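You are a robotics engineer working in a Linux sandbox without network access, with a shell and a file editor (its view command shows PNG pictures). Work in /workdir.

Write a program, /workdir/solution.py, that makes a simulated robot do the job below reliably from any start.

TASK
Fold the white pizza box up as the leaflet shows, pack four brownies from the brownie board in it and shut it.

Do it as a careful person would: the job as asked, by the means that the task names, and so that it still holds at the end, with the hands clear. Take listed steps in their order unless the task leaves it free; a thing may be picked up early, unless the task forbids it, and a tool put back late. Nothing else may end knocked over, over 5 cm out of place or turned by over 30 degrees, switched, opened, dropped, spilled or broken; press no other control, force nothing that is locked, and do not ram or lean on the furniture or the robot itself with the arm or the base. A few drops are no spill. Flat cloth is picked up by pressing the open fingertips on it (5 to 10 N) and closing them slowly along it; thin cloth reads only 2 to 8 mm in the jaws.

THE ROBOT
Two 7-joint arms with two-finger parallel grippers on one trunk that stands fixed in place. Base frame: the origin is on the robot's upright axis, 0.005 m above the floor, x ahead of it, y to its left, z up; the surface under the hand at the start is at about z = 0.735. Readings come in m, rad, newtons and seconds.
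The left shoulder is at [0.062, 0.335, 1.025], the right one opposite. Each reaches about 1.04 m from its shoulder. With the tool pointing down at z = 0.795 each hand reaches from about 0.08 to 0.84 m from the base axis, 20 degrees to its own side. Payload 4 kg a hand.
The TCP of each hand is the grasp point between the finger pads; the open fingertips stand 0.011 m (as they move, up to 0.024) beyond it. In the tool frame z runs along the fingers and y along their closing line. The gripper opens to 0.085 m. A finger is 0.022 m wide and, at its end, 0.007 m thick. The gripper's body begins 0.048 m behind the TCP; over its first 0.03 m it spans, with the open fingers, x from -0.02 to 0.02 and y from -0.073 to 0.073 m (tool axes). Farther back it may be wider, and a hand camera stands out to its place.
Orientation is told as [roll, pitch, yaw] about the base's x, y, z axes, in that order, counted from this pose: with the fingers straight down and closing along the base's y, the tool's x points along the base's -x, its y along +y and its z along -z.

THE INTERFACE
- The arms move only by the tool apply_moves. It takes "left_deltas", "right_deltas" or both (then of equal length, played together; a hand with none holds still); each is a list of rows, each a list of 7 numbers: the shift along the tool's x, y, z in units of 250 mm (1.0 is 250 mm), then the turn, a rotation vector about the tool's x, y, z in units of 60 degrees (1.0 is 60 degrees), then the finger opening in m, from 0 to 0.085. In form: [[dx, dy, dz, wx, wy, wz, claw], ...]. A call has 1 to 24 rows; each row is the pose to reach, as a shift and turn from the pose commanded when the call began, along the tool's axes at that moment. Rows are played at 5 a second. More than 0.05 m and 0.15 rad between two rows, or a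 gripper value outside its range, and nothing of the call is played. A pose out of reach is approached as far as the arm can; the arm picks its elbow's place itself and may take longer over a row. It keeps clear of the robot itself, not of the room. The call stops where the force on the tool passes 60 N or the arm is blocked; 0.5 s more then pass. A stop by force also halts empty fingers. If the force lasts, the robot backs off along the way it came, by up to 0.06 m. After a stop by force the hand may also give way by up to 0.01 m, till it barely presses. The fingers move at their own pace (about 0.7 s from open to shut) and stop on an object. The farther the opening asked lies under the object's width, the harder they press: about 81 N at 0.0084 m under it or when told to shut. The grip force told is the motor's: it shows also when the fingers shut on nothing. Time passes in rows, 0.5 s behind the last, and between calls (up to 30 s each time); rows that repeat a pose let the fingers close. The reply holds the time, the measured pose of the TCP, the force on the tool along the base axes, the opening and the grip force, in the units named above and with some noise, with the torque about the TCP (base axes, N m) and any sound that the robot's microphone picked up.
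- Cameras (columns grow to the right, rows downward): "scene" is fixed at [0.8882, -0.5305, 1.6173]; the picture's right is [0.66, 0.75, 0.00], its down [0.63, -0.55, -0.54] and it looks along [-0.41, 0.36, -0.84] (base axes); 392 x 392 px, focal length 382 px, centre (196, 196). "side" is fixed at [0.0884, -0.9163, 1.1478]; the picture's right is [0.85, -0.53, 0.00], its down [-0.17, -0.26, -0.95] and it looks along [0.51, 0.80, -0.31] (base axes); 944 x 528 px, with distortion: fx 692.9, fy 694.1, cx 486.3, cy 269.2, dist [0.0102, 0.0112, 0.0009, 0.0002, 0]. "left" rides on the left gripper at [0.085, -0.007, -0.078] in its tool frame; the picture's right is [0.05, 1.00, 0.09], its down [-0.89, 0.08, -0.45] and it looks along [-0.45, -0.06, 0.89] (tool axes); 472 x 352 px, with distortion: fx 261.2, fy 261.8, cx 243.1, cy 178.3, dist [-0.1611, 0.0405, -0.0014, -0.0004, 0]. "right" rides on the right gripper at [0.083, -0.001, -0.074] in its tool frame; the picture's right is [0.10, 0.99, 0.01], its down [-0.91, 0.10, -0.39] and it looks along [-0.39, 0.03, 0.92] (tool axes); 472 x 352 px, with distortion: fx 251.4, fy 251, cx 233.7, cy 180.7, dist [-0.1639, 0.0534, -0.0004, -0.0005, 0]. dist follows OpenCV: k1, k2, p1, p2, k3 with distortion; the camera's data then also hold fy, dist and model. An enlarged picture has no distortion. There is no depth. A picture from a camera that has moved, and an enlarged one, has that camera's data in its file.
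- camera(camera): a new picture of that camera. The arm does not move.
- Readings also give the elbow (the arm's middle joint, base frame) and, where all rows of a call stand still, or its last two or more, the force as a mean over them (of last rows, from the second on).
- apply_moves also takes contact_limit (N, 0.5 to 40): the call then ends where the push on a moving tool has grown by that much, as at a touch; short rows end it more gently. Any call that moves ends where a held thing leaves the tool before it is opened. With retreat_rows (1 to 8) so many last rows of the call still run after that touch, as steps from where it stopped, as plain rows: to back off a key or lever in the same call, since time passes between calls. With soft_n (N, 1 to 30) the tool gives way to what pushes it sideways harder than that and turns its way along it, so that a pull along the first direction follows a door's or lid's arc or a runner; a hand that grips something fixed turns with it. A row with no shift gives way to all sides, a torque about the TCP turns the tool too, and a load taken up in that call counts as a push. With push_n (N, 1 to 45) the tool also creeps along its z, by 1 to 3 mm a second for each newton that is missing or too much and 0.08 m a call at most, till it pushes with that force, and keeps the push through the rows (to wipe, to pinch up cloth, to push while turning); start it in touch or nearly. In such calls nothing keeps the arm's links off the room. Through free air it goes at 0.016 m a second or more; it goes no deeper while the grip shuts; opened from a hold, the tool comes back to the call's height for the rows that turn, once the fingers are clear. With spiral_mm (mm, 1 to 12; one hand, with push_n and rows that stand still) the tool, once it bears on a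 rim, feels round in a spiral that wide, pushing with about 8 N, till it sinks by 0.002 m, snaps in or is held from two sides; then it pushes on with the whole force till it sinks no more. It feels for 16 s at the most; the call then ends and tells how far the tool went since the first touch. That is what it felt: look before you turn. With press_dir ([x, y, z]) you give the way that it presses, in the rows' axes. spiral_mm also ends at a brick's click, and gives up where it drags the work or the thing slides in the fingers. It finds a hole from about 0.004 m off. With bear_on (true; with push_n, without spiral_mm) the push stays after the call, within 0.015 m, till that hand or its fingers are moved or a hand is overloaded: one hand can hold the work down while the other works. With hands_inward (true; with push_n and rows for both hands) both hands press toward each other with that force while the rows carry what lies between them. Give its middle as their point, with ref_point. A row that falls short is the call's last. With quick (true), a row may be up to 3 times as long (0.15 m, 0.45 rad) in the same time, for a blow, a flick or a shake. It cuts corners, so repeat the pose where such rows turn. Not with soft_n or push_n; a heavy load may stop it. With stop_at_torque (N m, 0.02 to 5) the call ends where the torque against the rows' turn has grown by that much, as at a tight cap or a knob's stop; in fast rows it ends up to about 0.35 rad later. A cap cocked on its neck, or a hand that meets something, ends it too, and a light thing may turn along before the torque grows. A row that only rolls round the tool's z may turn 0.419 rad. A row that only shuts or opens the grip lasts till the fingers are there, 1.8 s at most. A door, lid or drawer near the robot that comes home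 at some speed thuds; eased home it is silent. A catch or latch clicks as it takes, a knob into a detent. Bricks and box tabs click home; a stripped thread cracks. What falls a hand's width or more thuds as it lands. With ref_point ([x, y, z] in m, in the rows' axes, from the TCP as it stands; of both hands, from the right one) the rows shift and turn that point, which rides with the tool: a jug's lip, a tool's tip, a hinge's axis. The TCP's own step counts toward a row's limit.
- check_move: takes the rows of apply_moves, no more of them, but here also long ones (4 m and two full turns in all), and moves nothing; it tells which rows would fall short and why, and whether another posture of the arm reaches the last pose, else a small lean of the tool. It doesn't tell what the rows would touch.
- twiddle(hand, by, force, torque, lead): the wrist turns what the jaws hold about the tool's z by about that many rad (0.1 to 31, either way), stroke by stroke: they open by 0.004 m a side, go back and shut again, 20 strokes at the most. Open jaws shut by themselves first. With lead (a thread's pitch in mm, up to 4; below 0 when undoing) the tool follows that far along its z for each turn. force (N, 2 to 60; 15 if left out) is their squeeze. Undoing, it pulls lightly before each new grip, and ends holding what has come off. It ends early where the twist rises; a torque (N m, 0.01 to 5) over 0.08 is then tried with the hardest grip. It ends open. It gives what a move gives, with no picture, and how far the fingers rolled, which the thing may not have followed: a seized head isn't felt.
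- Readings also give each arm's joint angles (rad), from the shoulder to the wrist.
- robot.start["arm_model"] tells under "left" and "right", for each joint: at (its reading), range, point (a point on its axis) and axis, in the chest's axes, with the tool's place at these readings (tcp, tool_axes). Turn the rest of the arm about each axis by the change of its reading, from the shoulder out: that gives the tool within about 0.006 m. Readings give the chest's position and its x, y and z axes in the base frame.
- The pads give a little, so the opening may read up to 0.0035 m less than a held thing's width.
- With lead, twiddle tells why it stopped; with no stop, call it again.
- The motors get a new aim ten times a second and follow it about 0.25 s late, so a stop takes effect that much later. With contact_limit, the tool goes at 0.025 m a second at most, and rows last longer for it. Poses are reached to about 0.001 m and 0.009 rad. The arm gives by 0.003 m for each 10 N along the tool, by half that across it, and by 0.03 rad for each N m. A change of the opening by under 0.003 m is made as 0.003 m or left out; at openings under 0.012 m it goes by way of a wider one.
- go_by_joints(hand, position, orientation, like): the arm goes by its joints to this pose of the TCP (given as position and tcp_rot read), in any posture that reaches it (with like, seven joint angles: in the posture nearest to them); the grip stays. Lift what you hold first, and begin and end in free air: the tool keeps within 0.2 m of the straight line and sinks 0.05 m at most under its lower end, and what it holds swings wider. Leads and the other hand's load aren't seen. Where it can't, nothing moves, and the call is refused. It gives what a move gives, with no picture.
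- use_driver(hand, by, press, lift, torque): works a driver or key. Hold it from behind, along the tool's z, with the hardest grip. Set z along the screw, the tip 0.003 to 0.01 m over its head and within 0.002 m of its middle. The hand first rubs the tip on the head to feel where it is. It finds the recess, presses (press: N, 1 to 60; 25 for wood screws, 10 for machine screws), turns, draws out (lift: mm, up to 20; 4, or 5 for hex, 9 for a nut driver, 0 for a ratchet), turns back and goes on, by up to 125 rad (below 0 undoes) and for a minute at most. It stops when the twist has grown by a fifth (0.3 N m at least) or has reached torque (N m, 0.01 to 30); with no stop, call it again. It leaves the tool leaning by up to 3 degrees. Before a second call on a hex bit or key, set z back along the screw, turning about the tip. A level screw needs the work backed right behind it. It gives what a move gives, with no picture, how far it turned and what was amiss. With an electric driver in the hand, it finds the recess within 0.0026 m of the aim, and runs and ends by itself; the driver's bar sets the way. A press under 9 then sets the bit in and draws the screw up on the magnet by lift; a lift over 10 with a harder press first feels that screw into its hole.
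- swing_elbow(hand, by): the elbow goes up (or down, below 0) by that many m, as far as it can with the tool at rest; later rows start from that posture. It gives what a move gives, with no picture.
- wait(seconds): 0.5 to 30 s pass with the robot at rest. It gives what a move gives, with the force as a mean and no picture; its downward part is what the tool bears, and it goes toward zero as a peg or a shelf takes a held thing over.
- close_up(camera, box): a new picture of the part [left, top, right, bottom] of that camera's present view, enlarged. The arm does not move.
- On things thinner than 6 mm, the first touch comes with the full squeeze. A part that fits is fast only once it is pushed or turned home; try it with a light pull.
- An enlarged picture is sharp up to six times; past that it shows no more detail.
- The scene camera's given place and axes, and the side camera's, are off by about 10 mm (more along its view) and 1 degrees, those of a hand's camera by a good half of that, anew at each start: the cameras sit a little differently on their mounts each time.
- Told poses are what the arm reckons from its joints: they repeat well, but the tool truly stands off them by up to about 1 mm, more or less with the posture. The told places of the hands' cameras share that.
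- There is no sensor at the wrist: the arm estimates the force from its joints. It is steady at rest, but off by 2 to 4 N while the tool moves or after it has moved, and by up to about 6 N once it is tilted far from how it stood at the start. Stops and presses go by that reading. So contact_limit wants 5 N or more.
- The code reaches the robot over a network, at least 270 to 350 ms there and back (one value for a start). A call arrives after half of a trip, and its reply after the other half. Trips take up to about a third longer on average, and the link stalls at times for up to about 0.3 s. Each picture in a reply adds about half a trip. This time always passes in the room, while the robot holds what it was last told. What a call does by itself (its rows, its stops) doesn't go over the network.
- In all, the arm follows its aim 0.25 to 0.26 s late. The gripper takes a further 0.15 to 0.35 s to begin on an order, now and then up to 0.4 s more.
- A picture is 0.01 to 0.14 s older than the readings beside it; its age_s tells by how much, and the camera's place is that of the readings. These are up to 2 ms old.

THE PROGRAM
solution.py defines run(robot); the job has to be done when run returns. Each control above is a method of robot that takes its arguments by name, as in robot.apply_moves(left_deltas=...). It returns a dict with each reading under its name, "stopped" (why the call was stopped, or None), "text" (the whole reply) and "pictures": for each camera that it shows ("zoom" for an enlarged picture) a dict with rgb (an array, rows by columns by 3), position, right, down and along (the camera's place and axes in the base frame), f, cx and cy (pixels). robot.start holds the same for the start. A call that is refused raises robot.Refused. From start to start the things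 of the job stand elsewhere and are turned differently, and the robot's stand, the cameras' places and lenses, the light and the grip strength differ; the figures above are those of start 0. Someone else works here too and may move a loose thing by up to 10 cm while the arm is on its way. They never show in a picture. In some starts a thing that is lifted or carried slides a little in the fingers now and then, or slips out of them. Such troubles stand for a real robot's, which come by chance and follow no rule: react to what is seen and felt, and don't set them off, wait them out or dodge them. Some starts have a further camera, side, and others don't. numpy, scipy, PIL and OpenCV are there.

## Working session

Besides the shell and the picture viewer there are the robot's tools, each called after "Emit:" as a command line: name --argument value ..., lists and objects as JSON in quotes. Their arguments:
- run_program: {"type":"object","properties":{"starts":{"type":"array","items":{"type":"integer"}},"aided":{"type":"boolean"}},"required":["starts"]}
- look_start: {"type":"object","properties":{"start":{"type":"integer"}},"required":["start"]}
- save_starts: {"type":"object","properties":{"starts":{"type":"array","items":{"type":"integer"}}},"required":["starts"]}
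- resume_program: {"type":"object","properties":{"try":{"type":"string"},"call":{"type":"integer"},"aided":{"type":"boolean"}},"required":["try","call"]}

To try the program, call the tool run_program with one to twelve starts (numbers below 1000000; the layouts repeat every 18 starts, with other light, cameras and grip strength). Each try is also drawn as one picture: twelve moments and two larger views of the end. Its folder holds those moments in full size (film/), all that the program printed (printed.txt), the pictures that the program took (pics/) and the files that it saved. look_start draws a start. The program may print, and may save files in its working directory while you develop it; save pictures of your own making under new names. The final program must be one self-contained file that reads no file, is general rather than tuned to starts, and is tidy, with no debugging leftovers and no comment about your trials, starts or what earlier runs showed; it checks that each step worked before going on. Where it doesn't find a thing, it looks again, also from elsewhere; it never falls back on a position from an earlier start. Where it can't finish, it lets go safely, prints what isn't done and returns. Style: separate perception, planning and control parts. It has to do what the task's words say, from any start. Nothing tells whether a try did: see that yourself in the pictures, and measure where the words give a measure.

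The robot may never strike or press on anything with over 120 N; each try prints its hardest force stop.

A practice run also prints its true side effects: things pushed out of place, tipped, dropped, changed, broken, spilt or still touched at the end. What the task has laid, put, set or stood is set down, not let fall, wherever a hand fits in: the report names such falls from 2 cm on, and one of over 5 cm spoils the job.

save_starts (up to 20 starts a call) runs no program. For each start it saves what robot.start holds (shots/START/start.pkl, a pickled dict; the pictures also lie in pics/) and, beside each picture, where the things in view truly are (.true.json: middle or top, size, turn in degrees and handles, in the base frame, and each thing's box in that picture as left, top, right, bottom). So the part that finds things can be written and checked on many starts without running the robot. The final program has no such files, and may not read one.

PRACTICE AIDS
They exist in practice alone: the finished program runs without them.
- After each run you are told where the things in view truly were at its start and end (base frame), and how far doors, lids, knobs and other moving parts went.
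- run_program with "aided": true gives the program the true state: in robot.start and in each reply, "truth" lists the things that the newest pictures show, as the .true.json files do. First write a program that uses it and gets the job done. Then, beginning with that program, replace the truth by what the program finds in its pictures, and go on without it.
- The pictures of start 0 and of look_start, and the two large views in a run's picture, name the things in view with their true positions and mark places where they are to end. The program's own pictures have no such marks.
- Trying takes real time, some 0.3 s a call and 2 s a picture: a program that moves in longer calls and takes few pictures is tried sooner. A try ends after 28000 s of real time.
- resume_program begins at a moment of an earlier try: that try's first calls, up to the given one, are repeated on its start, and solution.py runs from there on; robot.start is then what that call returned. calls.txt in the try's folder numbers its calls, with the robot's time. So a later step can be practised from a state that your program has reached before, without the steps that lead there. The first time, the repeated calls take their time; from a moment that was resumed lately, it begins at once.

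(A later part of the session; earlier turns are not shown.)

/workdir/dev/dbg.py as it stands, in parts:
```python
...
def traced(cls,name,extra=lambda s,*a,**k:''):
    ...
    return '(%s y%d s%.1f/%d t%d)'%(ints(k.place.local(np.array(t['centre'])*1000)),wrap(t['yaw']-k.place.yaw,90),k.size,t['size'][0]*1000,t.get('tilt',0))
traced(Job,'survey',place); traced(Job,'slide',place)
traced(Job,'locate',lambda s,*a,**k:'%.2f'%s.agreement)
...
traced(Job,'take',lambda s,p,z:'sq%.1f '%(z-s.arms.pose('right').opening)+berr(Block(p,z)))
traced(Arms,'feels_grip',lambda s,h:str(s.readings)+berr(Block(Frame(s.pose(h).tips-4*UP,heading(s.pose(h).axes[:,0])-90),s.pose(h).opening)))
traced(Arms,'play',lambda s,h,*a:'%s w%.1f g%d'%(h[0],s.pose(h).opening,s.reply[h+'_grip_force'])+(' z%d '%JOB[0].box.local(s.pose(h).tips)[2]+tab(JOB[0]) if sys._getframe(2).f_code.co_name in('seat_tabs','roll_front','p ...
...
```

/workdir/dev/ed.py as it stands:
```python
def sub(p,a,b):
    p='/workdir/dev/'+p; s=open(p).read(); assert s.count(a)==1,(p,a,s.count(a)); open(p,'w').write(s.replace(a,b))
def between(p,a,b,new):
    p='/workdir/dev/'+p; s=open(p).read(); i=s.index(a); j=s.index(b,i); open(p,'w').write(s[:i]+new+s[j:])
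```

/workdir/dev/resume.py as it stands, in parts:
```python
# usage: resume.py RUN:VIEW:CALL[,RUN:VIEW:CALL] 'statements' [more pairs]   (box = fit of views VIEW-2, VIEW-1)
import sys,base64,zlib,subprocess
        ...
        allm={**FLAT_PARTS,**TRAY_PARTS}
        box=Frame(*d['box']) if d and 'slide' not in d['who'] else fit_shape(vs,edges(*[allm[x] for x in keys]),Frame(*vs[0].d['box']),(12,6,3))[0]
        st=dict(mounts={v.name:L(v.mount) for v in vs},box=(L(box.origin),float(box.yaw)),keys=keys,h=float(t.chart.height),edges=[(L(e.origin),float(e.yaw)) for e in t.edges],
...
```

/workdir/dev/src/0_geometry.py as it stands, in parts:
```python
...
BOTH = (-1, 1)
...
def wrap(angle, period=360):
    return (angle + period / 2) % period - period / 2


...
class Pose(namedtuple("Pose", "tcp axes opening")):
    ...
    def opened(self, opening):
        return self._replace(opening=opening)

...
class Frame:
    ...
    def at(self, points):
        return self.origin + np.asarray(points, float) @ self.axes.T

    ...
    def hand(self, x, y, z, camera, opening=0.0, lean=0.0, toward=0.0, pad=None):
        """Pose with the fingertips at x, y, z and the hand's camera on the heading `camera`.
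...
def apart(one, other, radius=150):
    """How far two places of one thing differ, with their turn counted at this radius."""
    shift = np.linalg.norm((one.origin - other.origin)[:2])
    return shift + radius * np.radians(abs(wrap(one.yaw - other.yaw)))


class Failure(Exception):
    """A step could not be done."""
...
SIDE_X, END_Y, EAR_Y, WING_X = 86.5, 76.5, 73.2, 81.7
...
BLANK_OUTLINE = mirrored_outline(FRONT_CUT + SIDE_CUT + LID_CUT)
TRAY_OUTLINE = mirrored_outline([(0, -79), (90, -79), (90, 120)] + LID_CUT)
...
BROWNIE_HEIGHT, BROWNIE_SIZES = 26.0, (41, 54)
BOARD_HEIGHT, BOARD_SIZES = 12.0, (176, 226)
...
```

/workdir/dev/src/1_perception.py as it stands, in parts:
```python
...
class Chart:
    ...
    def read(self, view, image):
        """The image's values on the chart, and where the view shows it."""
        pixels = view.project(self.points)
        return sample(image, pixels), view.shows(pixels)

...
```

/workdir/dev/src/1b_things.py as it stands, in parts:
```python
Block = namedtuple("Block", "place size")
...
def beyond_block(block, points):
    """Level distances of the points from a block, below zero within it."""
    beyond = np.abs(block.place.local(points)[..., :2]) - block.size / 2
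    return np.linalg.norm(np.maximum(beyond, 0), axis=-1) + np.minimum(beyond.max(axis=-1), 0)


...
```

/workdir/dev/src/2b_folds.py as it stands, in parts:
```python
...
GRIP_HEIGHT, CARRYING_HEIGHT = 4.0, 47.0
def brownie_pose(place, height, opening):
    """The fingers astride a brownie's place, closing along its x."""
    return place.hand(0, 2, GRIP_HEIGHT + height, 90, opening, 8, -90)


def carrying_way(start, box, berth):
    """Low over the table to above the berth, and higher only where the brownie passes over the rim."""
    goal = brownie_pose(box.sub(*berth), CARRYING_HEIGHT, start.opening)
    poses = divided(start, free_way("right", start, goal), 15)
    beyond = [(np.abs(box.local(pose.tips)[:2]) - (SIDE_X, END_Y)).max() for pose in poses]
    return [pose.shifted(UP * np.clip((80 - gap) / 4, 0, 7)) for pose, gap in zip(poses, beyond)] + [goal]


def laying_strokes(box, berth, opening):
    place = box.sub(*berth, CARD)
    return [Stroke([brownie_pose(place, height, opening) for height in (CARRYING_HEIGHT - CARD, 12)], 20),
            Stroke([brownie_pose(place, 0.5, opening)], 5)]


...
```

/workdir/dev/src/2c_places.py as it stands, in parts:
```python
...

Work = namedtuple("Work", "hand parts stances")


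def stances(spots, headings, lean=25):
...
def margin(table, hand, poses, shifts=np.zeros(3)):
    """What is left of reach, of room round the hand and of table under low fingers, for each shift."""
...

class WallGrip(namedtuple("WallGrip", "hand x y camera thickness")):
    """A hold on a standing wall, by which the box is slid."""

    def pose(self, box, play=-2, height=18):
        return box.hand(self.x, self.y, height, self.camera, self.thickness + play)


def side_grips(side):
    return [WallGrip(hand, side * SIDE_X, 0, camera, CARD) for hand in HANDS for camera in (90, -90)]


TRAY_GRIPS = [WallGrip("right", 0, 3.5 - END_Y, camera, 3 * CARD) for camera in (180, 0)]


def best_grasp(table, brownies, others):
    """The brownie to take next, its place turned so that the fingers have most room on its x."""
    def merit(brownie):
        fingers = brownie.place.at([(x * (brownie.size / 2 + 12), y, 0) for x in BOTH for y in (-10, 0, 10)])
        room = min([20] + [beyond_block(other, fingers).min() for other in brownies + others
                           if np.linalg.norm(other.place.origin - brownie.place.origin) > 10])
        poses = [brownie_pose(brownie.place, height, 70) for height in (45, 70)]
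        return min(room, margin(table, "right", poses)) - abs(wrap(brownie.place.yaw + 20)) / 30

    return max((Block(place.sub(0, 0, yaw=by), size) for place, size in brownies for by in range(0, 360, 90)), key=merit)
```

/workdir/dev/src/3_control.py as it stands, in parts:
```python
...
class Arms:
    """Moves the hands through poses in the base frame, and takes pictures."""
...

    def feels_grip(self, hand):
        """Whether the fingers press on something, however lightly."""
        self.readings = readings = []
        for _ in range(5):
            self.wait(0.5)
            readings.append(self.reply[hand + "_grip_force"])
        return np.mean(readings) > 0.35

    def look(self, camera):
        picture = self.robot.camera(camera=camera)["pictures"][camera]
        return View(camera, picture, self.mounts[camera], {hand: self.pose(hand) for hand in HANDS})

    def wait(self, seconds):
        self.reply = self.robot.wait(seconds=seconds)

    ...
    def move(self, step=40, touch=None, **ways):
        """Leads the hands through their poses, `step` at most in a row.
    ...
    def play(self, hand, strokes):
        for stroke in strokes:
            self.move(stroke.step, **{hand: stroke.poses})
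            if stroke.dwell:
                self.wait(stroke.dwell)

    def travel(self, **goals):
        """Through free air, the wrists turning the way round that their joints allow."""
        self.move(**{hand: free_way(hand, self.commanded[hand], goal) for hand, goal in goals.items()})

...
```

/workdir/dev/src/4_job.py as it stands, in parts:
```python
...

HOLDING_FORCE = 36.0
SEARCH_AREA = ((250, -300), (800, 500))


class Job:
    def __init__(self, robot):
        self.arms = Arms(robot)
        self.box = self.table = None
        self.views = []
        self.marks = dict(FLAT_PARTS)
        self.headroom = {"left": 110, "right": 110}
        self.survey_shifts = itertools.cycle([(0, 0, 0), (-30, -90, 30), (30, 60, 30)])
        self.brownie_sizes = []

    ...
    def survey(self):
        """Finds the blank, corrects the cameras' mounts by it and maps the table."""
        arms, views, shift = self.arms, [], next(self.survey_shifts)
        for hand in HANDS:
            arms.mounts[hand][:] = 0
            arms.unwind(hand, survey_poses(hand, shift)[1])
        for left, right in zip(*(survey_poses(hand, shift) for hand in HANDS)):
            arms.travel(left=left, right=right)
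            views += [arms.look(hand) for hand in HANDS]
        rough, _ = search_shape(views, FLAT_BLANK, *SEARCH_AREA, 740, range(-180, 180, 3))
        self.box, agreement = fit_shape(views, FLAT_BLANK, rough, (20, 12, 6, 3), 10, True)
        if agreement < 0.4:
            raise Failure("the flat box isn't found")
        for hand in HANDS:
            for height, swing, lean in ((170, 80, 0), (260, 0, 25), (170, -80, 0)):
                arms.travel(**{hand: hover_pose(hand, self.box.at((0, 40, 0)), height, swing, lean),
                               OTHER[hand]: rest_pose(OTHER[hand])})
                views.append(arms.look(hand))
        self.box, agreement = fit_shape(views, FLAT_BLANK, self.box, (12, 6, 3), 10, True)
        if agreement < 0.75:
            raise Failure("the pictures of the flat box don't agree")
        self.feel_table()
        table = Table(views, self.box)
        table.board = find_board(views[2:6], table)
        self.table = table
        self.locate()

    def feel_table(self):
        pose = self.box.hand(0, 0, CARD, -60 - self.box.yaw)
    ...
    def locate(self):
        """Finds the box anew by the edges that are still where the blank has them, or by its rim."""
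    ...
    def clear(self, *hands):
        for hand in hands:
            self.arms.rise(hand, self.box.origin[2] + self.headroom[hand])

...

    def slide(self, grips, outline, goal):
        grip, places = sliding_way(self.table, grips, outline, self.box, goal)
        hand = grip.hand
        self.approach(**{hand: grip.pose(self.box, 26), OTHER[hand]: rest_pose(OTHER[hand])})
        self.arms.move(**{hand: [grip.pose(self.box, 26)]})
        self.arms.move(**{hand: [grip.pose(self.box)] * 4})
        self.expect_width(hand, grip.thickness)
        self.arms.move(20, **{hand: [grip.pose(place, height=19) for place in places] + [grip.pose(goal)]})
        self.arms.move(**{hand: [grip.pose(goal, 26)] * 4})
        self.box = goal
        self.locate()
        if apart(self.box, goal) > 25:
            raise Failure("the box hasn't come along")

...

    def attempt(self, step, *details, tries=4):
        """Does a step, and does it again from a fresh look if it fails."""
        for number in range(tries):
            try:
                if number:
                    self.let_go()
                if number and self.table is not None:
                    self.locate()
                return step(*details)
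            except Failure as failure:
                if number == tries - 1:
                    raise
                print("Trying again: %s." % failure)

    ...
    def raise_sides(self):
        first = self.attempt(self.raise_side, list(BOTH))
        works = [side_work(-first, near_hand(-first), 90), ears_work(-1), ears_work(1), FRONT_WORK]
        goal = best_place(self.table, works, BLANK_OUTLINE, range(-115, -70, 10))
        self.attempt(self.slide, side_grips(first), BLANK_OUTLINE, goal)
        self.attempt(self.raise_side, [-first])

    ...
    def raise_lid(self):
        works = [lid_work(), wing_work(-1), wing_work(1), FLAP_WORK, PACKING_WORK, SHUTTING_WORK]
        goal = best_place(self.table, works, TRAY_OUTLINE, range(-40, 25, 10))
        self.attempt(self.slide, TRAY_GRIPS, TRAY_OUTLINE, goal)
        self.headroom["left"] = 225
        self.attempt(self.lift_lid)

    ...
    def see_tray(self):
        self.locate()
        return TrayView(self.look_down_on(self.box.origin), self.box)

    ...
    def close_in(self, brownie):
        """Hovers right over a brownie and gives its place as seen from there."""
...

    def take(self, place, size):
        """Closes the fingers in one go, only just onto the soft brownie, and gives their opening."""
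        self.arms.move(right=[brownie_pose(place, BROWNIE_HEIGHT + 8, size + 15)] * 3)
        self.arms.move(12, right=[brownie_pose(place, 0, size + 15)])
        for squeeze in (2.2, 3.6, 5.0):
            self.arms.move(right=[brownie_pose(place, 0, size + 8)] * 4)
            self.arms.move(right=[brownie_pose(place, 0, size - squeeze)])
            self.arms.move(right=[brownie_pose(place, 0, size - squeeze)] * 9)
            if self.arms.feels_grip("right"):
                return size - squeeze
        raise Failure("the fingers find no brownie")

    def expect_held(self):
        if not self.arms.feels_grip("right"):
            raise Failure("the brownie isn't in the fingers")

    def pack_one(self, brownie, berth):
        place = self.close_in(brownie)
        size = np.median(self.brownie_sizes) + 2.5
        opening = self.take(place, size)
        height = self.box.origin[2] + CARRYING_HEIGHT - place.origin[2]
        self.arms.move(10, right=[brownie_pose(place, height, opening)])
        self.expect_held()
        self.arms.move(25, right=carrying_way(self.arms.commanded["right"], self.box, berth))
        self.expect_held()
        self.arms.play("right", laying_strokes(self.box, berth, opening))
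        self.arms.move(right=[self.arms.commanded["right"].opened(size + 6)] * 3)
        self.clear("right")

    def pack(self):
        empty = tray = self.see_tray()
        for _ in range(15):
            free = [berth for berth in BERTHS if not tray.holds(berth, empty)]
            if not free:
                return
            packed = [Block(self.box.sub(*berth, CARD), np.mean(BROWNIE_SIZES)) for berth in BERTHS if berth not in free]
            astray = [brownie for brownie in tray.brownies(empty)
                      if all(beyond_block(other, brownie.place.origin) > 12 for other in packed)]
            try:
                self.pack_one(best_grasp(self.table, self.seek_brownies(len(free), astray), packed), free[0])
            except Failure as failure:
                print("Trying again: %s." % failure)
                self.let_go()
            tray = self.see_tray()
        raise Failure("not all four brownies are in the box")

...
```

```bash
cd /workdir && python3 - <<'E'
exec(open('dev/ed.py').read())
J='src/4_job.py'
between('src/3_control.py','    def feels_grip','    def look','''    def grip_force(self, hand, readings):
        """The mean of several readings, since a light grip is hardly above their noise."""
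        forces = [self.reply[hand + "_grip_force"]]
        while len(forces) < readings:
            self.wait(0.5)
            forces.append(self.reply[hand + "_grip_force"])
        return np.mean(forces)

''')
sub('src/3_control.py','''    def travel(self''','''    def close_gently(self, hand, opening):
        """Closes anew from wider and ends on a slight widening, after which the jaws don't squeeze on by themselves."""
        pose = self.commanded[hand]
        self.move(**{hand: [pose.opened(min(opening + 16, 85))] * 4})
        self.move(**{hand: [pose.opened(opening - 1.3)] + [pose.opened(opening)] * 9})

    def travel(self''')
between(J,'    def take(self','    def pack(self)','''    def take(self, place, size):
        """Closes the fingers a little farther each time, till the soft brownie is just held; gives their opening."""
        self.arms.move(right=[brownie_pose(place, BROWNIE_HEIGHT + 8, size + 16)] * 3)
        self.arms.move(12, right=[brownie_pose(place, 0, size + 16)])
        for share, enough in ((0.92, 3.0), (0.835, 2.0), (0.81, 1.5), (0.79, 0.3)):
            self.arms.close_gently("right", share * size)
            if self.arms.grip_force("right", 5) > enough:
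                return share * size
        raise Failure("the fingers find no brownie")

    def expect_held(self):
        if self.arms.grip_force("right", 1) < 0.9 and self.arms.grip_force("right", 5) < 0.3:
            raise Failure("the brownie isn't in the fingers")

    def pack_one(self, brownie, berth):
        place = self.close_in(brownie)
        size = np.median(self.brownie_sizes) + 2.5
        raised = grip_raise(self.table, Block(place, size))
        opening = self.take(place.sub(0, 0, raised), size)
        level = self.box.sub(0, 0, raised)
        self.arms.move(10, right=[brownie_pose(place, level.origin[2] + CARRYING_HEIGHT - place.origin[2], opening)])
        self.expect_held()
        self.arms.move(25, right=carrying_way(self.arms.commanded["right"], level, berth))
        self.expect_held()
        self.arms.play("right", laying_strokes(self.box, berth, opening))
        self.arms.move(right=[self.arms.commanded["right"].opened(size + 6)] * 3)
        self.clear("right")

''')
sub(J,'empty = tray = self.see_tray()','empty = tray = self.attempt(self.see_tray)')
sub(J,'            tray = self.see_tray()','            tray = self.attempt(self.see_tray)')
sub(J,'''        self.locate()
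        return TrayView''','''        self.locate()
        self.slide_to_station()
        return TrayView''')
sub(J,'self.box = self.table = None','self.box = self.table = self.station = None')
sub(J,'''    def slide(self, grips, outline, goal):
        grip, places''','''    def slide_to_station(self):
        """Slides the box to where the next folds need it, unless it is there."""
        if self.station is None or apart(self.box, self.station.place) < STATION_PLAY:
            return
        goal, outline, grips = self.station
        grip, places''')
sub(J,'apart(self.box, goal) > 25:','apart(self.box, goal) > STATION_PLAY:')
sub(J,'HOLDING_FORCE = 36.0\n','HOLDING_FORCE = 36.0\nSTATION_PLAY = 25.0\n')
sub(J,'''                    self.locate()
                return step''','''                    self.locate()
                self.slide_to_station()
                return step''')
sub(J,'*details, tries=4','*details, tries=5')
sub(J,'''        self.attempt(self.slide, side_grips(first), BLANK_OUTLINE, goal)
''','''        self.station = Station(goal, BLANK_OUTLINE, side_grips(first))
''')
sub(J,'''        self.attempt(self.slide, TRAY_GRIPS, TRAY_OUTLINE, goal)
''','''        self.station = Station(goal, TRAY_OUTLINE, TRAY_GRIPS)
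''')
P='src/2c_places.py'
sub(P,'''Work = namedtuple("Work", "hand parts stances")
''','''Work = namedtuple("Work", "hand parts stances")
Station = namedtuple("Station", "place outline grips")
''')
sub(P,'"hand x y camera thickness"','"hand x y z camera thickness"')
sub(P,'''play=-2, height=18):
        return box.hand(self.x, self.y, height,''','''play=-2, lift=0):
        return box.hand(self.x, self.y, self.z + lift,''')
sub(J,'height=19','lift=1')
sub(P,'side * SIDE_X, 0, camera','side * SIDE_X, 0, 18, camera')
sub(P,'3.5 - END_Y, camera','3.5 - END_Y, 31, camera')
s=open('dev/'+P).read(); i=s.index('def best_grasp')
open('dev/'+P,'w').write(s[:i]+'''def finger_room(brownie, other):
    """How far the middles of the open fingers, astride a brownie along its x, stay from another block."""
    fingers = brownie.place.at([(x * (brownie.size / 2 + 12), y, 0) for x in BOTH for y in (-10, 0, 10)])
    return beyond_block(other, fingers).min()


def grip_raise(table, brownie):
    """A brownie that lies at the board's foot is taken so much higher up that the fingers clear the board."""
    level = table.chart.height + BOARD_HEIGHT
    return level - brownie.place.origin[2] if finger_room(brownie, table.board) < 9 else 0.0


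def best_grasp(table, brownies, others):
    """The brownie to take next, its place turned so that the fingers have most room on its x."""
    def merit(brownie):
        room = min([20] + [finger_room(brownie, other) for other in brownies + others
                           if np.linalg.norm(other.place.origin - brownie.place.origin) > 10])
        poses = [brownie_pose(brownie.place, height, 70) for height in (45, 70)]
        awkward = grip_raise(table, brownie) / 2 + abs(wrap(brownie.place.yaw + 20)) / 30
        return min(room, margin(table, "right", poses)) - awkward

    return max((Block(place.sub(0, 0, yaw=by), size) for place, size in brownies for by in range(0, 360, 90)), key=merit)
''')
sub('dbg.py',"traced(Job,'slide',place)","traced(Job,'slide_to_station',place)")
sub('dbg.py',"traced(Arms,'feels_grip',lambda s,h:str(s.readings)+","""_gf=Arms.grip_force
def gf(s,h,n): s.gf=_gf(s,h,n); return s.gf
Arms.grip_force=gf
traced(Arms,'grip_force',lambda s,h,n:'%.1f'%s.gf+""")
sub('resume.py',"'slide' not in d['who']","not any('slide' in w for w in d['who'])")
E
dev/build.sh dev/dbg.py dev/run_a.py; cat dev/sum.py
```

```text
import sys,glob,re
for r in sorted(glob.glob('/workdir/runs/%s_start*'%sys.argv[1]),key=lambda r:int(r.split('start')[1])):
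    L=open(r+'/log.txt').read().split('\n')
    print(r.split('_')[-1],'|'.join(l.replace('PRINT ','').replace('Trying again: ','')[:70] for l in L if l.startswith('PRINT')),*[l for l in L if l.startswith('END')])
```

Emit:
run_program --starts '[1,2,6,10,15,16,17,0,4,7,11,12]' --aided true

```text
start 1: the program ran to its end; ended at 972 s after 454 calls; force stops 0; side effects: none; picture: runs/100_start1/film.png
truly, at the start (base frame, m): white pizza box middle [0.596, 0.148, 0.742], turned -106.0 degrees; brownie middle [0.547, -0.199, 0.765], turned -112.0 degrees; white pizza box inside top [0.598, 0.147, 0.743], turned -106.0 degrees; brownie middle [0.508, -0.282, 0.765], turned -115.0 degrees; brownie middle [0.492, -0.153, 0.765], turned 117.0 degrees; brownie middle [0.406, -0.209, 0.765], turned 57.0 degrees; brownie board middle [0.494, -0.2, 0.746], turned -39.0 degrees; white pizza box front wall middle [0.501, 0.174, 0.742], turned to -0.0 degrees (shut 90.0, open 0.0); white pizza box wall top middle [0.477, 0.181, 0.742], turned to -0.0 degrees (shut 90.0, open 0.0); white pizza box inner wall middle [0.454, 0.188, 0.742], turned to 0.0 degrees (shut 90.0, open 0.0); white pizza box left front ear middle [0.529, 0.279, 0.742], turned to -0.0 degrees (shut 90.0, open 0.0); white pizza box right front ear middle [0.47, 0.071, 0.742], turned to -0.0 degrees (shut 90.0, open 0.0); white pizza box left side middle [0.625, 0.252, 0.742], turned to 0.0 degrees (shut 90.0, open 0.0); white pizza box right side middle [0.567, 0.044, 0.742], turned to 0.0 degrees (shut 90.0, open 0.0); white pizza box back wall middle [0.691, 0.121, 0.742], turned to -0.0 degrees (shut 90.0, open 0.0); white pizza box left back ear middle [0.719, 0.225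, 0.742], turned to 0.0 degrees (shut 90.0, open 0.0)
truly, at the end (base frame, m): white pizza box middle [0.471, 0.181, 0.742], turned -20.0 degrees; brownie middle [0.45, 0.225, 0.756], turned -111.0 degrees; white pizza box inside top [0.472, 0.183, 0.743], turned -20.0 degrees; brownie middle [0.516, 0.199, 0.756], turned 69.0 degrees; brownie middle [0.43, 0.17, 0.756], turned 69.0 degrees; brownie middle [0.495, 0.145, 0.756], turned -111.0 degrees; brownie board middle [0.505, -0.201, 0.746], turned -39.0 degrees; white pizza box left back ear middle [0.439, 0.272, 0.763], turned to 89.4 degrees (shut 90.0, open 0.0); white pizza box back wall middle [0.498, 0.254, 0.764], turned to 87.2 degrees (shut 90.0, open 0.0); white pizza box right back ear middle [0.555, 0.228, 0.763], turned to 89.4 degrees (shut 90.0, open 0.0); white pizza box lid middle [0.474, 0.188, 0.782], turned to 95.0 degrees (shut 90.0, open 0.0); white pizza box left lid wing middle [0.397, 0.214, 0.766], turned to 91.6 degrees (shut 90.0, open 0.0); white pizza box left side middle [0.39, 0.211, 0.764], turned to 89.6 degrees (shut 90.0, open 0.0); white pizza box right lid wing middle [0.55, 0.157, 0.766], turned to 91.2 degrees (shut 90.0, open 0.0); white pizza box right side middle [0.552, 0.151, 0.764], turned to 89.6 degrees (shut 90.0, open 0.0); white pizza box wall top middle [0.446, 0.112, 0.785], turned to 86.2 degrees (shut 90.0, open 0.0)
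truly, parts that move: white pizza box front wall turns from 90 (shut) to 0 (open) degrees: -0 at the start, -0 to 91.9 on the way, 89.3 at the end; white pizza box wall top turns from 90 (shut) to 0 (open) degrees: -0 at the start, -0 to 98.5 on the way, 86.2 at the end; white pizza box inner wall turns from 90 (shut) to 0 (open) degrees: 0 at the start, 0 to 109.3 on the way, 92.9 at the end; white pizza box left front ear turns from 90 (shut) to 0 (open) degrees: -0 at the start, -9.1 to 139.5 on the way, 89.5 at the end; white pizza box right front ear turns from 90 (shut) to 0 (open) degrees: -0 at the start, -8 to 143.7 on the way, 89.5 at the end; white pizza box left side turns from 90 (shut) to 0 (open) degrees: 0 at the start, 0 to 138.7 on the way, 89.6 at the end; white pizza box right side turns from 90 (shut) to 0 (open) degrees: 0 at the start, 0 to 138.2 on the way, 89.6 at the end; white pizza box back wall turns from 90 (shut) to 0 (open) degrees: -0 at the start, -0 to 89.8 on the way, 87.2 at the end
Trying again: a side wall doesn't stand.
The box is folded, packed and shut.

start 2: the program ran to its end; ended at 1236 s after 667 calls; force stops 0; side effects: brownie broken; picture: runs/100_start2/film.png
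truly, at the start (base frame, m): white pizza box middle [0.477, 0.198, 0.736], turned -92.0 degrees; brownie middle [0.445, -0.04, 0.761], turned -142.0 degrees; white pizza box inside top [0.479, 0.198, 0.737], turned -92.0 degrees; brownie middle [0.418, -0.147, 0.761], turned 60.0 degrees; brownie middle [0.503, -0.207, 0.761], turned -26.0 degrees; brownie middle [0.539, -0.077, 0.761], turned -102.0 degrees; brownie board middle [0.472, -0.126, 0.741], turned 67.0 degrees; white pizza box back wall middle [0.575, 0.194, 0.736], turned to -0.0 degrees (shut 90.0, open 0.0); white pizza box right side middle [0.473, 0.09, 0.736], turned to 0.0 degrees (shut 90.0, open 0.0); white pizza box right back ear middle [0.57, 0.086, 0.736], turned to 0.0 degrees (shut 90.0, open 0.0); box leaflet middle [0.759, -0.16, 0.867], turned -87.0 degrees; white pizza box front wall middle [0.379, 0.202, 0.736], turned to -0.0 degrees (shut 90.0, open 0.0); white pizza box left side middle [0.481, 0.306, 0.736], turned to 0.0 degrees (shut 90.0, open 0.0); white pizza box left back ear middle [0.579, 0.302, 0.736], turned to 0.0 degrees (shut 90.0, open 0.0); white pizza box lid middle [0.668, 0.191, 0.736], turned to 0.0 degrees (shut 90.0, open 0.0); white pizza box right front ear middle [0.372, 0.094, 0.736], turned to -0.0 degrees (shut 90.0, open 0.0)
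truly, at the end (base frame, m): white pizza box middle [0.46, 0.241, 0.736], turned -20.0 degrees; brownie middle [0.441, 0.287, 0.751], turned -110.0 degrees; white pizza box inside top [0.46, 0.243, 0.737], turned -20.0 degrees; brownie middle [0.506, -0.158, 0.761], turned -24.0 degrees; brownie middle [0.425, -0.093, 0.761], turned 62.0 degrees; brownie middle [0.446, -0.036, 0.761], turned -139.0 degrees; white pizza box lid flap middle [0.509, 0.377, 0.912], turned to 48.9 degrees (shut 90.0, open 0.0); white pizza box wall top middle [0.435, 0.172, 0.78], turned to 80.5 degrees (shut 90.0, open 0.0); white pizza box left lid wing middle [0.424, 0.38, 0.836], turned to 94.5 degrees (shut 90.0, open 0.0); white pizza box lid middle [0.505, 0.366, 0.829], turned to 39.0 degrees (shut 90.0, open 0.0); white pizza box inner wall middle [0.436, 0.176, 0.759], turned to 98.4 degrees (shut 90.0, open 0.0); white pizza box front wall middle [0.433, 0.169, 0.758], turned to 89.4 degrees (shut 90.0, open 0.0); white pizza box right front ear middle [0.491, 0.152, 0.758], turned to 89.5 degrees (shut 90.0, open 0.0); white pizza box left front ear middle [0.378, 0.193, 0.758], turned to 89.5 degrees (shut 90.0, open 0.0); white pizza box right lid wing middle [0.577, 0.324, 0.836], turned to 89.5 degrees (shut 90.0, open 0.0); white pizza box right side middle [0.541, 0.211, 0.758], turned to 88.6 degrees (shut 90.0, open 0.0)
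truly, parts that move: white pizza box back wall turns from 90 (shut) to 0 (open) degrees: -0 at the start, -0.3 to 85.6 on the way, 34.1 at the end; white pizza box right side turns from 90 (shut) to 0 (open) degrees: 0 at the start, 0 to 139.7 on the way, 88.6 at the end; white pizza box right back ear turns from 90 (shut) to 0 (open) degrees: 0 at the start, -11.1 to 172 on the way, 95 at the end; white pizza box front wall turns from 90 (shut) to 0 (open) degrees: -0 at the start, -0 to 90.7 on the way, 89.4 at the end; white pizza box left side turns from 90 (shut) to 0 (open) degrees: 0 at the start, 0 to 142.2 on the way, 88.6 at the end; white pizza box left back ear turns from 90 (shut) to 0 (open) degrees: 0 at the start, -17.4 to 171.9 on the way, 92.5 at the end; white pizza box lid turns from 90 (shut) to 0 (open) degrees: 0 at the start, 0 to 83 on the way, 39 at the end; white pizza box right front ear turns from 90 (shut) to 0 (open) degrees: -0 at the start, -11.2 to 145 on the way, 89.5 at the end
Trying again: the brownie isn't in the fingers.
Trying again: the brownie isn't in the fingers.
Trying again: the brownie isn't in the fingers.
Trying again: the brownie isn't where it was.
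Trying again: the brownie isn't in the fingers.
Trying again: the brownie isn't in the fingers.
Trying again: the brownie isn't in the fingers.
Trying again: the brownie isn't where it was.
Trying again: the brownie isn't where it was.
Trying again: the brownie isn't where it was.
Trying again: the brownie isn't in the fingers.
Trying again: the brownie isn't in the fingers.
Trying again: the brownie isn't in the fingers.
Trying again: the brownie isn't in the fingers.
Stopped: not all four brownies are in the box. Not done: packing the brownies, shutting the box.

start 6: the program ran to its end; ended at 918 s after 451 calls; force stops 1, the hardest at 60 N; side effects: brownie broken; brownie broken; picture: runs/100_start6/film.png
truly, at the start (base frame, m): white pizza box middle [0.448, 0.12, 0.751], turned -92.0 degrees; brownie middle [0.544, -0.19, 0.774], turned 114.0 degrees; white pizza box inside top [0.449, 0.12, 0.752], turned -92.0 degrees; brownie middle [0.49, -0.095, 0.774], turned -130.0 degrees; brownie middle [0.573, -0.098, 0.774], turned 163.0 degrees; brownie middle [0.454, -0.197, 0.774], turned -45.0 degrees; white pizza box back wall middle [0.546, 0.117, 0.751], turned to -0.0 degrees (shut 90.0, open 0.0); white pizza box left back ear middle [0.548, 0.225, 0.751], turned to 0.0 degrees (shut 90.0, open 0.0); white pizza box left side middle [0.451, 0.228, 0.751], turned to 0.0 degrees (shut 90.0, open 0.0); white pizza box lid middle [0.639, 0.115, 0.751], turned to 0.0 degrees (shut 90.0, open 0.0); brownie board middle [0.516, -0.144, 0.755], turned 165.0 degrees; white pizza box left lid wing middle [0.645, 0.213, 0.751], turned to 0.0 degrees (shut 90.0, open 0.0); white pizza box right back ear middle [0.542, 0.009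, 0.751], turned to 0.0 degrees (shut 90.0, open 0.0); white pizza box right side middle [0.445, 0.012, 0.751], turned to 0.0 degrees (shut 90.0, open 0.0); white pizza box front wall middle [0.349, 0.123, 0.751], turned to -0.0 degrees (shut 90.0, open 0.0); white pizza box right lid wing middle [0.639, 0.016, 0.751], turned to 0.0 degrees (shut 90.0, open 0.0)
truly, at the end (base frame, m): white pizza box middle [0.441, 0.161, 0.751], turned -31.0 degrees; brownie middle [0.41, 0.193, 0.766], turned -107.0 degrees; white pizza box inside top [0.442, 0.163, 0.752], turned -31.0 degrees; brownie middle [0.486, 0.145, 0.766], turned 132.0 degrees; brownie middle [0.393, 0.147, 0.766], turned -17.0 degrees; brownie middle [0.451, 0.111, 0.766], turned 42.0 degrees; white pizza box lid middle [0.445, 0.168, 0.804], turned to 85.7 degrees (shut 90.0, open 0.0); white pizza box back wall middle [0.481, 0.228, 0.773], turned to 86.3 degrees (shut 90.0, open 0.0); white pizza box right back ear middle [0.531, 0.193, 0.772], turned to 89.4 degrees (shut 90.0, open 0.0); white pizza box left back ear middle [0.425, 0.256, 0.772], turned to 89.3 degrees (shut 90.0, open 0.0); white pizza box right lid wing middle [0.514, 0.122, 0.788], turned to 89.9 degrees (shut 90.0, open 0.0); white pizza box left lid wing middle [0.372, 0.206, 0.788], turned to 88.5 degrees (shut 90.0, open 0.0); white pizza box lid flap middle [0.408, 0.105, 0.797], turned to 90.2 degrees (shut 90.0, open 0.0); white pizza box right side middle [0.515, 0.117, 0.773], turned to 91.8 degrees (shut 90.0, open 0.0); white pizza box wall top middle [0.404, 0.098, 0.795], turned to 80.6 degrees (shut 90.0, open 0.0); white pizza box left side middle [0.367, 0.205, 0.773], turned to 90.6 degrees (shut 90.0, open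 0.0)
truly, parts that move: white pizza box back wall turns from 90 (shut) to 0 (open) degrees: -0 at the start, -0.2 to 90.6 on the way, 86.3 at the end; white pizza box left back ear turns from 90 (shut) to 0 (open) degrees: 0 at the start, -18.4 to 172 on the way, 89.3 at the end; white pizza box left side turns from 90 (shut) to 0 (open) degrees: 0 at the start, 0 to 142.6 on the way, 90.6 at the end; white pizza box lid turns from 90 (shut) to 0 (open) degrees: 0 at the start, 0 to 87.2 on the way, 85.7 at the end; white pizza box left lid wing turns from 90 (shut) to 0 (open) degrees: 0 at the start, 0 to 172 on the way, 88.5 at the end; white pizza box right back ear turns from 90 (shut) to 0 (open) degrees: 0 at the start, -13.5 to 172 on the way, 89.4 at the end; white pizza box right side turns from 90 (shut) to 0 (open) degrees: 0 at the start, 0 to 140.8 on the way, 91.8 at the end; white pizza box front wall turns from 90 (shut) to 0 (open) degrees: -0 at the start, -0 to 91.6 on the way, 89.4 at the end
Trying again: an arm was stopped: stopped in row 3 (right hand): the force on the tool passed its limit at 60 N (the readings are from after the stop); the commanded pose is now the measured one.
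Stopped: the lid isn't shut. Not done: shutting the box.

start 10: the program ran to its end; ended at 1240 s after 594 calls; force stops 0; side effects: none; picture: runs/100_start10/film.png
truly, at the start (base frame, m): white pizza box middle [0.558, 0.07, 0.732], turned -117.0 degrees; brownie middle [0.51, -0.238, 0.757], turned -116.0 degrees; white pizza box inside top [0.56, 0.069, 0.733], turned -117.0 degrees; brownie middle [0.589, -0.336, 0.757], turned 118.0 degrees; brownie middle [0.426, -0.309, 0.757], turned 129.0 degrees; brownie middle [0.483, -0.401, 0.757], turned 131.0 degrees; brownie board middle [0.508, -0.313, 0.737], turned 34.0 degrees; white pizza box right front ear middle [0.42, 0.019, 0.732], turned to -0.0 degrees (shut 90.0, open 0.0); white pizza box inner wall middle [0.427, 0.136, 0.732], turned to 0.0 degrees (shut 90.0, open 0.0); white pizza box wall top middle [0.449, 0.125, 0.732], turned to -0.0 degrees (shut 90.0, open 0.0); white pizza box front wall middle [0.471, 0.114, 0.732], turned to -0.0 degrees (shut 90.0, open 0.0); white pizza box right side middle [0.51, -0.027, 0.732], turned to 0.0 degrees (shut 90.0, open 0.0); white pizza box right back ear middle [0.597, -0.071, 0.732], turned to 0.0 degrees (shut 90.0, open 0.0); white pizza box left front ear middle [0.518, 0.211, 0.732], turned to -0.0 degrees (shut 90.0, open 0.0); white pizza box right lid wing middle [0.687, -0.106, 0.732], turned to 0.0 degrees (shut 90.0, open 0.0); white pizza box back wall middle [0.646, 0.025, 0.732], turned to -0.0 degrees (shut 90.0, open 0.0)
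truly, at the end (base frame, m): white pizza box middle [0.499, 0.094, 0.732], turned 1.0 degrees; brownie middle [0.464, 0.13, 0.747], turned -89.0 degrees; white pizza box inside top [0.499, 0.096, 0.733], turned 1.0 degrees; brownie middle [0.534, 0.13, 0.747], turned -179.0 degrees; brownie middle [0.535, 0.071, 0.747], turned -179.0 degrees; brownie middle [0.465, 0.069, 0.747], turned -179.0 degrees; brownie board middle [0.508, -0.313, 0.737], turned 34.0 degrees; white pizza box back wall middle [0.498, 0.172, 0.753], turned to 87.3 degrees (shut 90.0, open 0.0); white pizza box left back ear middle [0.436, 0.166, 0.753], turned to 89.3 degrees (shut 90.0, open 0.0); white pizza box right back ear middle [0.56, 0.168, 0.753], turned to 90.4 degrees (shut 90.0, open 0.0); white pizza box wall top middle [0.5, 0.02, 0.775], turned to 84.5 degrees (shut 90.0, open 0.0); white pizza box front wall middle [0.501, 0.017, 0.753], turned to 89.3 degrees (shut 90.0, open 0.0); white pizza box left front ear middle [0.441, 0.02, 0.754], turned to 89.5 degrees (shut 90.0, open 0.0); white pizza box inner wall middle [0.5, 0.024, 0.754], turned to 94.5 degrees (shut 90.0, open 0.0); white pizza box lid flap middle [0.5, 0.029, 0.753], turned to 85.0 degrees (shut 90.0, open 0.0); white pizza box lid middle [0.499, 0.101, 0.772], turned to 94.6 degrees (shut 90.0, open 0.0)
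truly, parts that move: white pizza box right front ear turns from 90 (shut) to 0 (open) degrees: -0 at the start, -11.8 to 144.5 on the way, 89.5 at the end; white pizza box inner wall turns from 90 (shut) to 0 (open) degrees: 0 at the start, 0 to 108.8 on the way, 94.5 at the end; white pizza box wall top turns from 90 (shut) to 0 (open) degrees: -0 at the start, -0 to 98.6 on the way, 84.5 at the end; white pizza box front wall turns from 90 (shut) to 0 (open) degrees: -0 at the start, -0 to 90.7 on the way, 89.3 at the end; white pizza box right side turns from 90 (shut) to 0 (open) degrees: 0 at the start, 0 to 140 on the way, 89.5 at the end; white pizza box right back ear turns from 90 (shut) to 0 (open) degrees: 0 at the start, -11.7 to 171.7 on the way, 90.4 at the end; white pizza box left front ear turns from 90 (shut) to 0 (open) degrees: -0 at the start, -11.5 to 142.9 on the way, 89.5 at the end; white pizza box right lid wing turns from 90 (shut) to 0 (open) degrees: 0 at the start, 0 to 172 on the way, 91.7 at the end
Trying again: the brownie isn't in the fingers.
Trying again: the brownie isn't where it was.
Trying again: the brownie isn't in the fingers.
Trying again: the brownie isn't in the fingers.
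The box is folded, packed and shut.

start 15: the program ran to its end; ended at 986 s after 525 calls; force stops 0; side effects: none; picture: runs/100_start15/film.png
truly, at the start (base frame, m): white pizza box middle [0.482, 0.128, 0.741], turned 10.0 degrees; brownie middle [0.586, -0.201, 0.765], turned 129.0 degrees; white pizza box inside top [0.482, 0.129, 0.742], turned 10.0 degrees; brownie middle [0.455, -0.223, 0.765], turned -31.0 degrees; brownie middle [0.483, -0.138, 0.765], turned -109.0 degrees; brownie middle [0.545, -0.27, 0.765], turned -23.0 degrees; brownie board middle [0.515, -0.214, 0.745], turned -113.0 degrees; white pizza box right side middle [0.589, 0.146, 0.741], turned to 0.0 degrees (shut 90.0, open 0.0); white pizza box back wall middle [0.466, 0.225, 0.741], turned to -0.0 degrees (shut 90.0, open 0.0); white pizza box right back ear middle [0.572, 0.242, 0.741], turned to 0.0 degrees (shut 90.0, open 0.0); white pizza box front wall middle [0.498, 0.031, 0.741], turned to -0.0 degrees (shut 90.0, open 0.0); white pizza box right front ear middle [0.605, 0.047, 0.741], turned to -0.0 degrees (shut 90.0, open 0.0); white pizza box left side middle [0.375, 0.11, 0.741], turned to 0.0 degrees (shut 90.0, open 0.0); white pizza box wall top middle [0.502, 0.006, 0.741], turned to -0.0 degrees (shut 90.0, open 0.0); white pizza box left back ear middle [0.359, 0.206, 0.741], turned to 0.0 degrees (shut 90.0, open 0.0); white pizza box lid middle [0.45, 0.316, 0.741], turned to 0.0 degrees (shut 90.0, open 0.0)
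truly, at the end (base frame, m): white pizza box middle [0.418, 0.097, 0.741], turned -25.0 degrees; brownie middle [0.392, 0.145, 0.756], turned -10.0 degrees; white pizza box inside top [0.419, 0.099, 0.742], turned -25.0 degrees; brownie middle [0.468, 0.109, 0.756], turned -128.0 degrees; brownie middle [0.381, 0.094, 0.756], turned -11.0 degrees; brownie middle [0.439, 0.068, 0.756], turned 144.0 degrees; white pizza box lid flap middle [0.46, 0.187, 0.929], turned to -23.8 degrees (shut 90.0, open 0.0); white pizza box right lid wing middle [0.526, 0.14, 0.843], turned to 100.0 degrees (shut 90.0, open 0.0); white pizza box lid middle [0.461, 0.188, 0.842], turned to 52.1 degrees (shut 90.0, open 0.0); white pizza box left lid wing middle [0.383, 0.208, 0.843], turned to 100.3 degrees (shut 90.0, open 0.0); white pizza box wall top middle [0.387, 0.031, 0.785], turned to 80.7 degrees (shut 90.0, open 0.0); white pizza box right side middle [0.496, 0.061, 0.763], turned to 91.8 degrees (shut 90.0, open 0.0); white pizza box right front ear middle [0.44, 0.006, 0.762], turned to 89.6 degrees (shut 90.0, open 0.0); white pizza box right back ear middle [0.505, 0.138, 0.762], turned to 88.8 degrees (shut 90.0, open 0.0); white pizza box inner wall middle [0.388, 0.034, 0.764], turned to 98.3 degrees (shut 90.0, open 0.0); white pizza box front wall middle [0.385, 0.028, 0.763], turned to 89.4 degrees (shut 90.0, open 0.0)
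truly, parts that move: white pizza box right side turns from 90 (shut) to 0 (open) degrees: 0 at the start, 0 to 140.5 on the way, 91.8 at the end; white pizza box back wall turns from 90 (shut) to 0 (open) degrees: -0 at the start, -0 to 82.8 on the way, 79.4 at the end; white pizza box right back ear turns from 90 (shut) to 0 (open) degrees: 0 at the start, -12.9 to 172 on the way, 88.8 at the end; white pizza box front wall turns from 90 (shut) to 0 (open) degrees: -0 at the start, -0 to 91.5 on the way, 89.4 at the end; white pizza box right front ear turns from 90 (shut) to 0 (open) degrees: -0 at the start, -12.9 to 142.4 on the way, 89.6 at the end; white pizza box left side turns from 90 (shut) to 0 (open) degrees: 0 at the start, 0 to 140.9 on the way, 91.8 at the end; white pizza box wall top turns from 90 (shut) to 0 (open) degrees: -0 at the start, -0 to 97.6 on the way, 80.7 at the end; white pizza box left back ear turns from 90 (shut) to 0 (open) degrees: 0 at the start, -13.6 to 172 on the way, 89.2 at the end
Trying again: the brownie isn't in the fingers.
Trying again: the box isn't found again.
Trying again: the box isn't found again.
Trying again: the box isn't found again.
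Trying again: the box isn't found again.
Trying again: the box isn't found again.
Stopped: the box isn't found again. Not done: shutting the box.

start 16: the program ran to its end; ended at 1050 s after 546 calls; force stops 0; side effects: brownie broken; picture: runs/100_start16/film.png
truly, at the start (base frame, m): white pizza box middle [0.431, 0.138, 0.748], turned -51.0 degrees; brownie middle [0.508, -0.102, 0.771], turned 119.0 degrees; white pizza box inside top [0.432, 0.139, 0.75], turned -51.0 degrees; brownie middle [0.397, -0.096, 0.771], turned 73.0 degrees; brownie middle [0.375, -0.206, 0.771], turned -39.0 degrees; brownie middle [0.501, -0.191, 0.771], turned 40.0 degrees; brownie board middle [0.441, -0.168, 0.752], turned -89.0 degrees; box leaflet middle [0.746, -0.369, 0.879], turned -88.0 degrees; white pizza box back wall middle [0.507, 0.199, 0.748], turned to -0.0 degrees (shut 90.0, open 0.0); white pizza box right side middle [0.498, 0.054, 0.748], turned to 0.0 degrees (shut 90.0, open 0.0); white pizza box front wall middle [0.354, 0.076, 0.748], turned to -0.0 degrees (shut 90.0, open 0.0); white pizza box left side middle [0.363, 0.222, 0.748], turned to 0.0 degrees (shut 90.0, open 0.0); white pizza box wall top middle [0.335, 0.061, 0.748], turned to -0.0 degrees (shut 90.0, open 0.0); white pizza box right back ear middle [0.574, 0.115, 0.748], turned to 0.0 degrees (shut 90.0, open 0.0); white pizza box right front ear middle [0.42, -0.009, 0.748], turned to -0.0 degrees (shut 90.0, open 0.0); white pizza box inner wall middle [0.316, 0.046, 0.748], turned to 0.0 degrees (shut 90.0, open 0.0)
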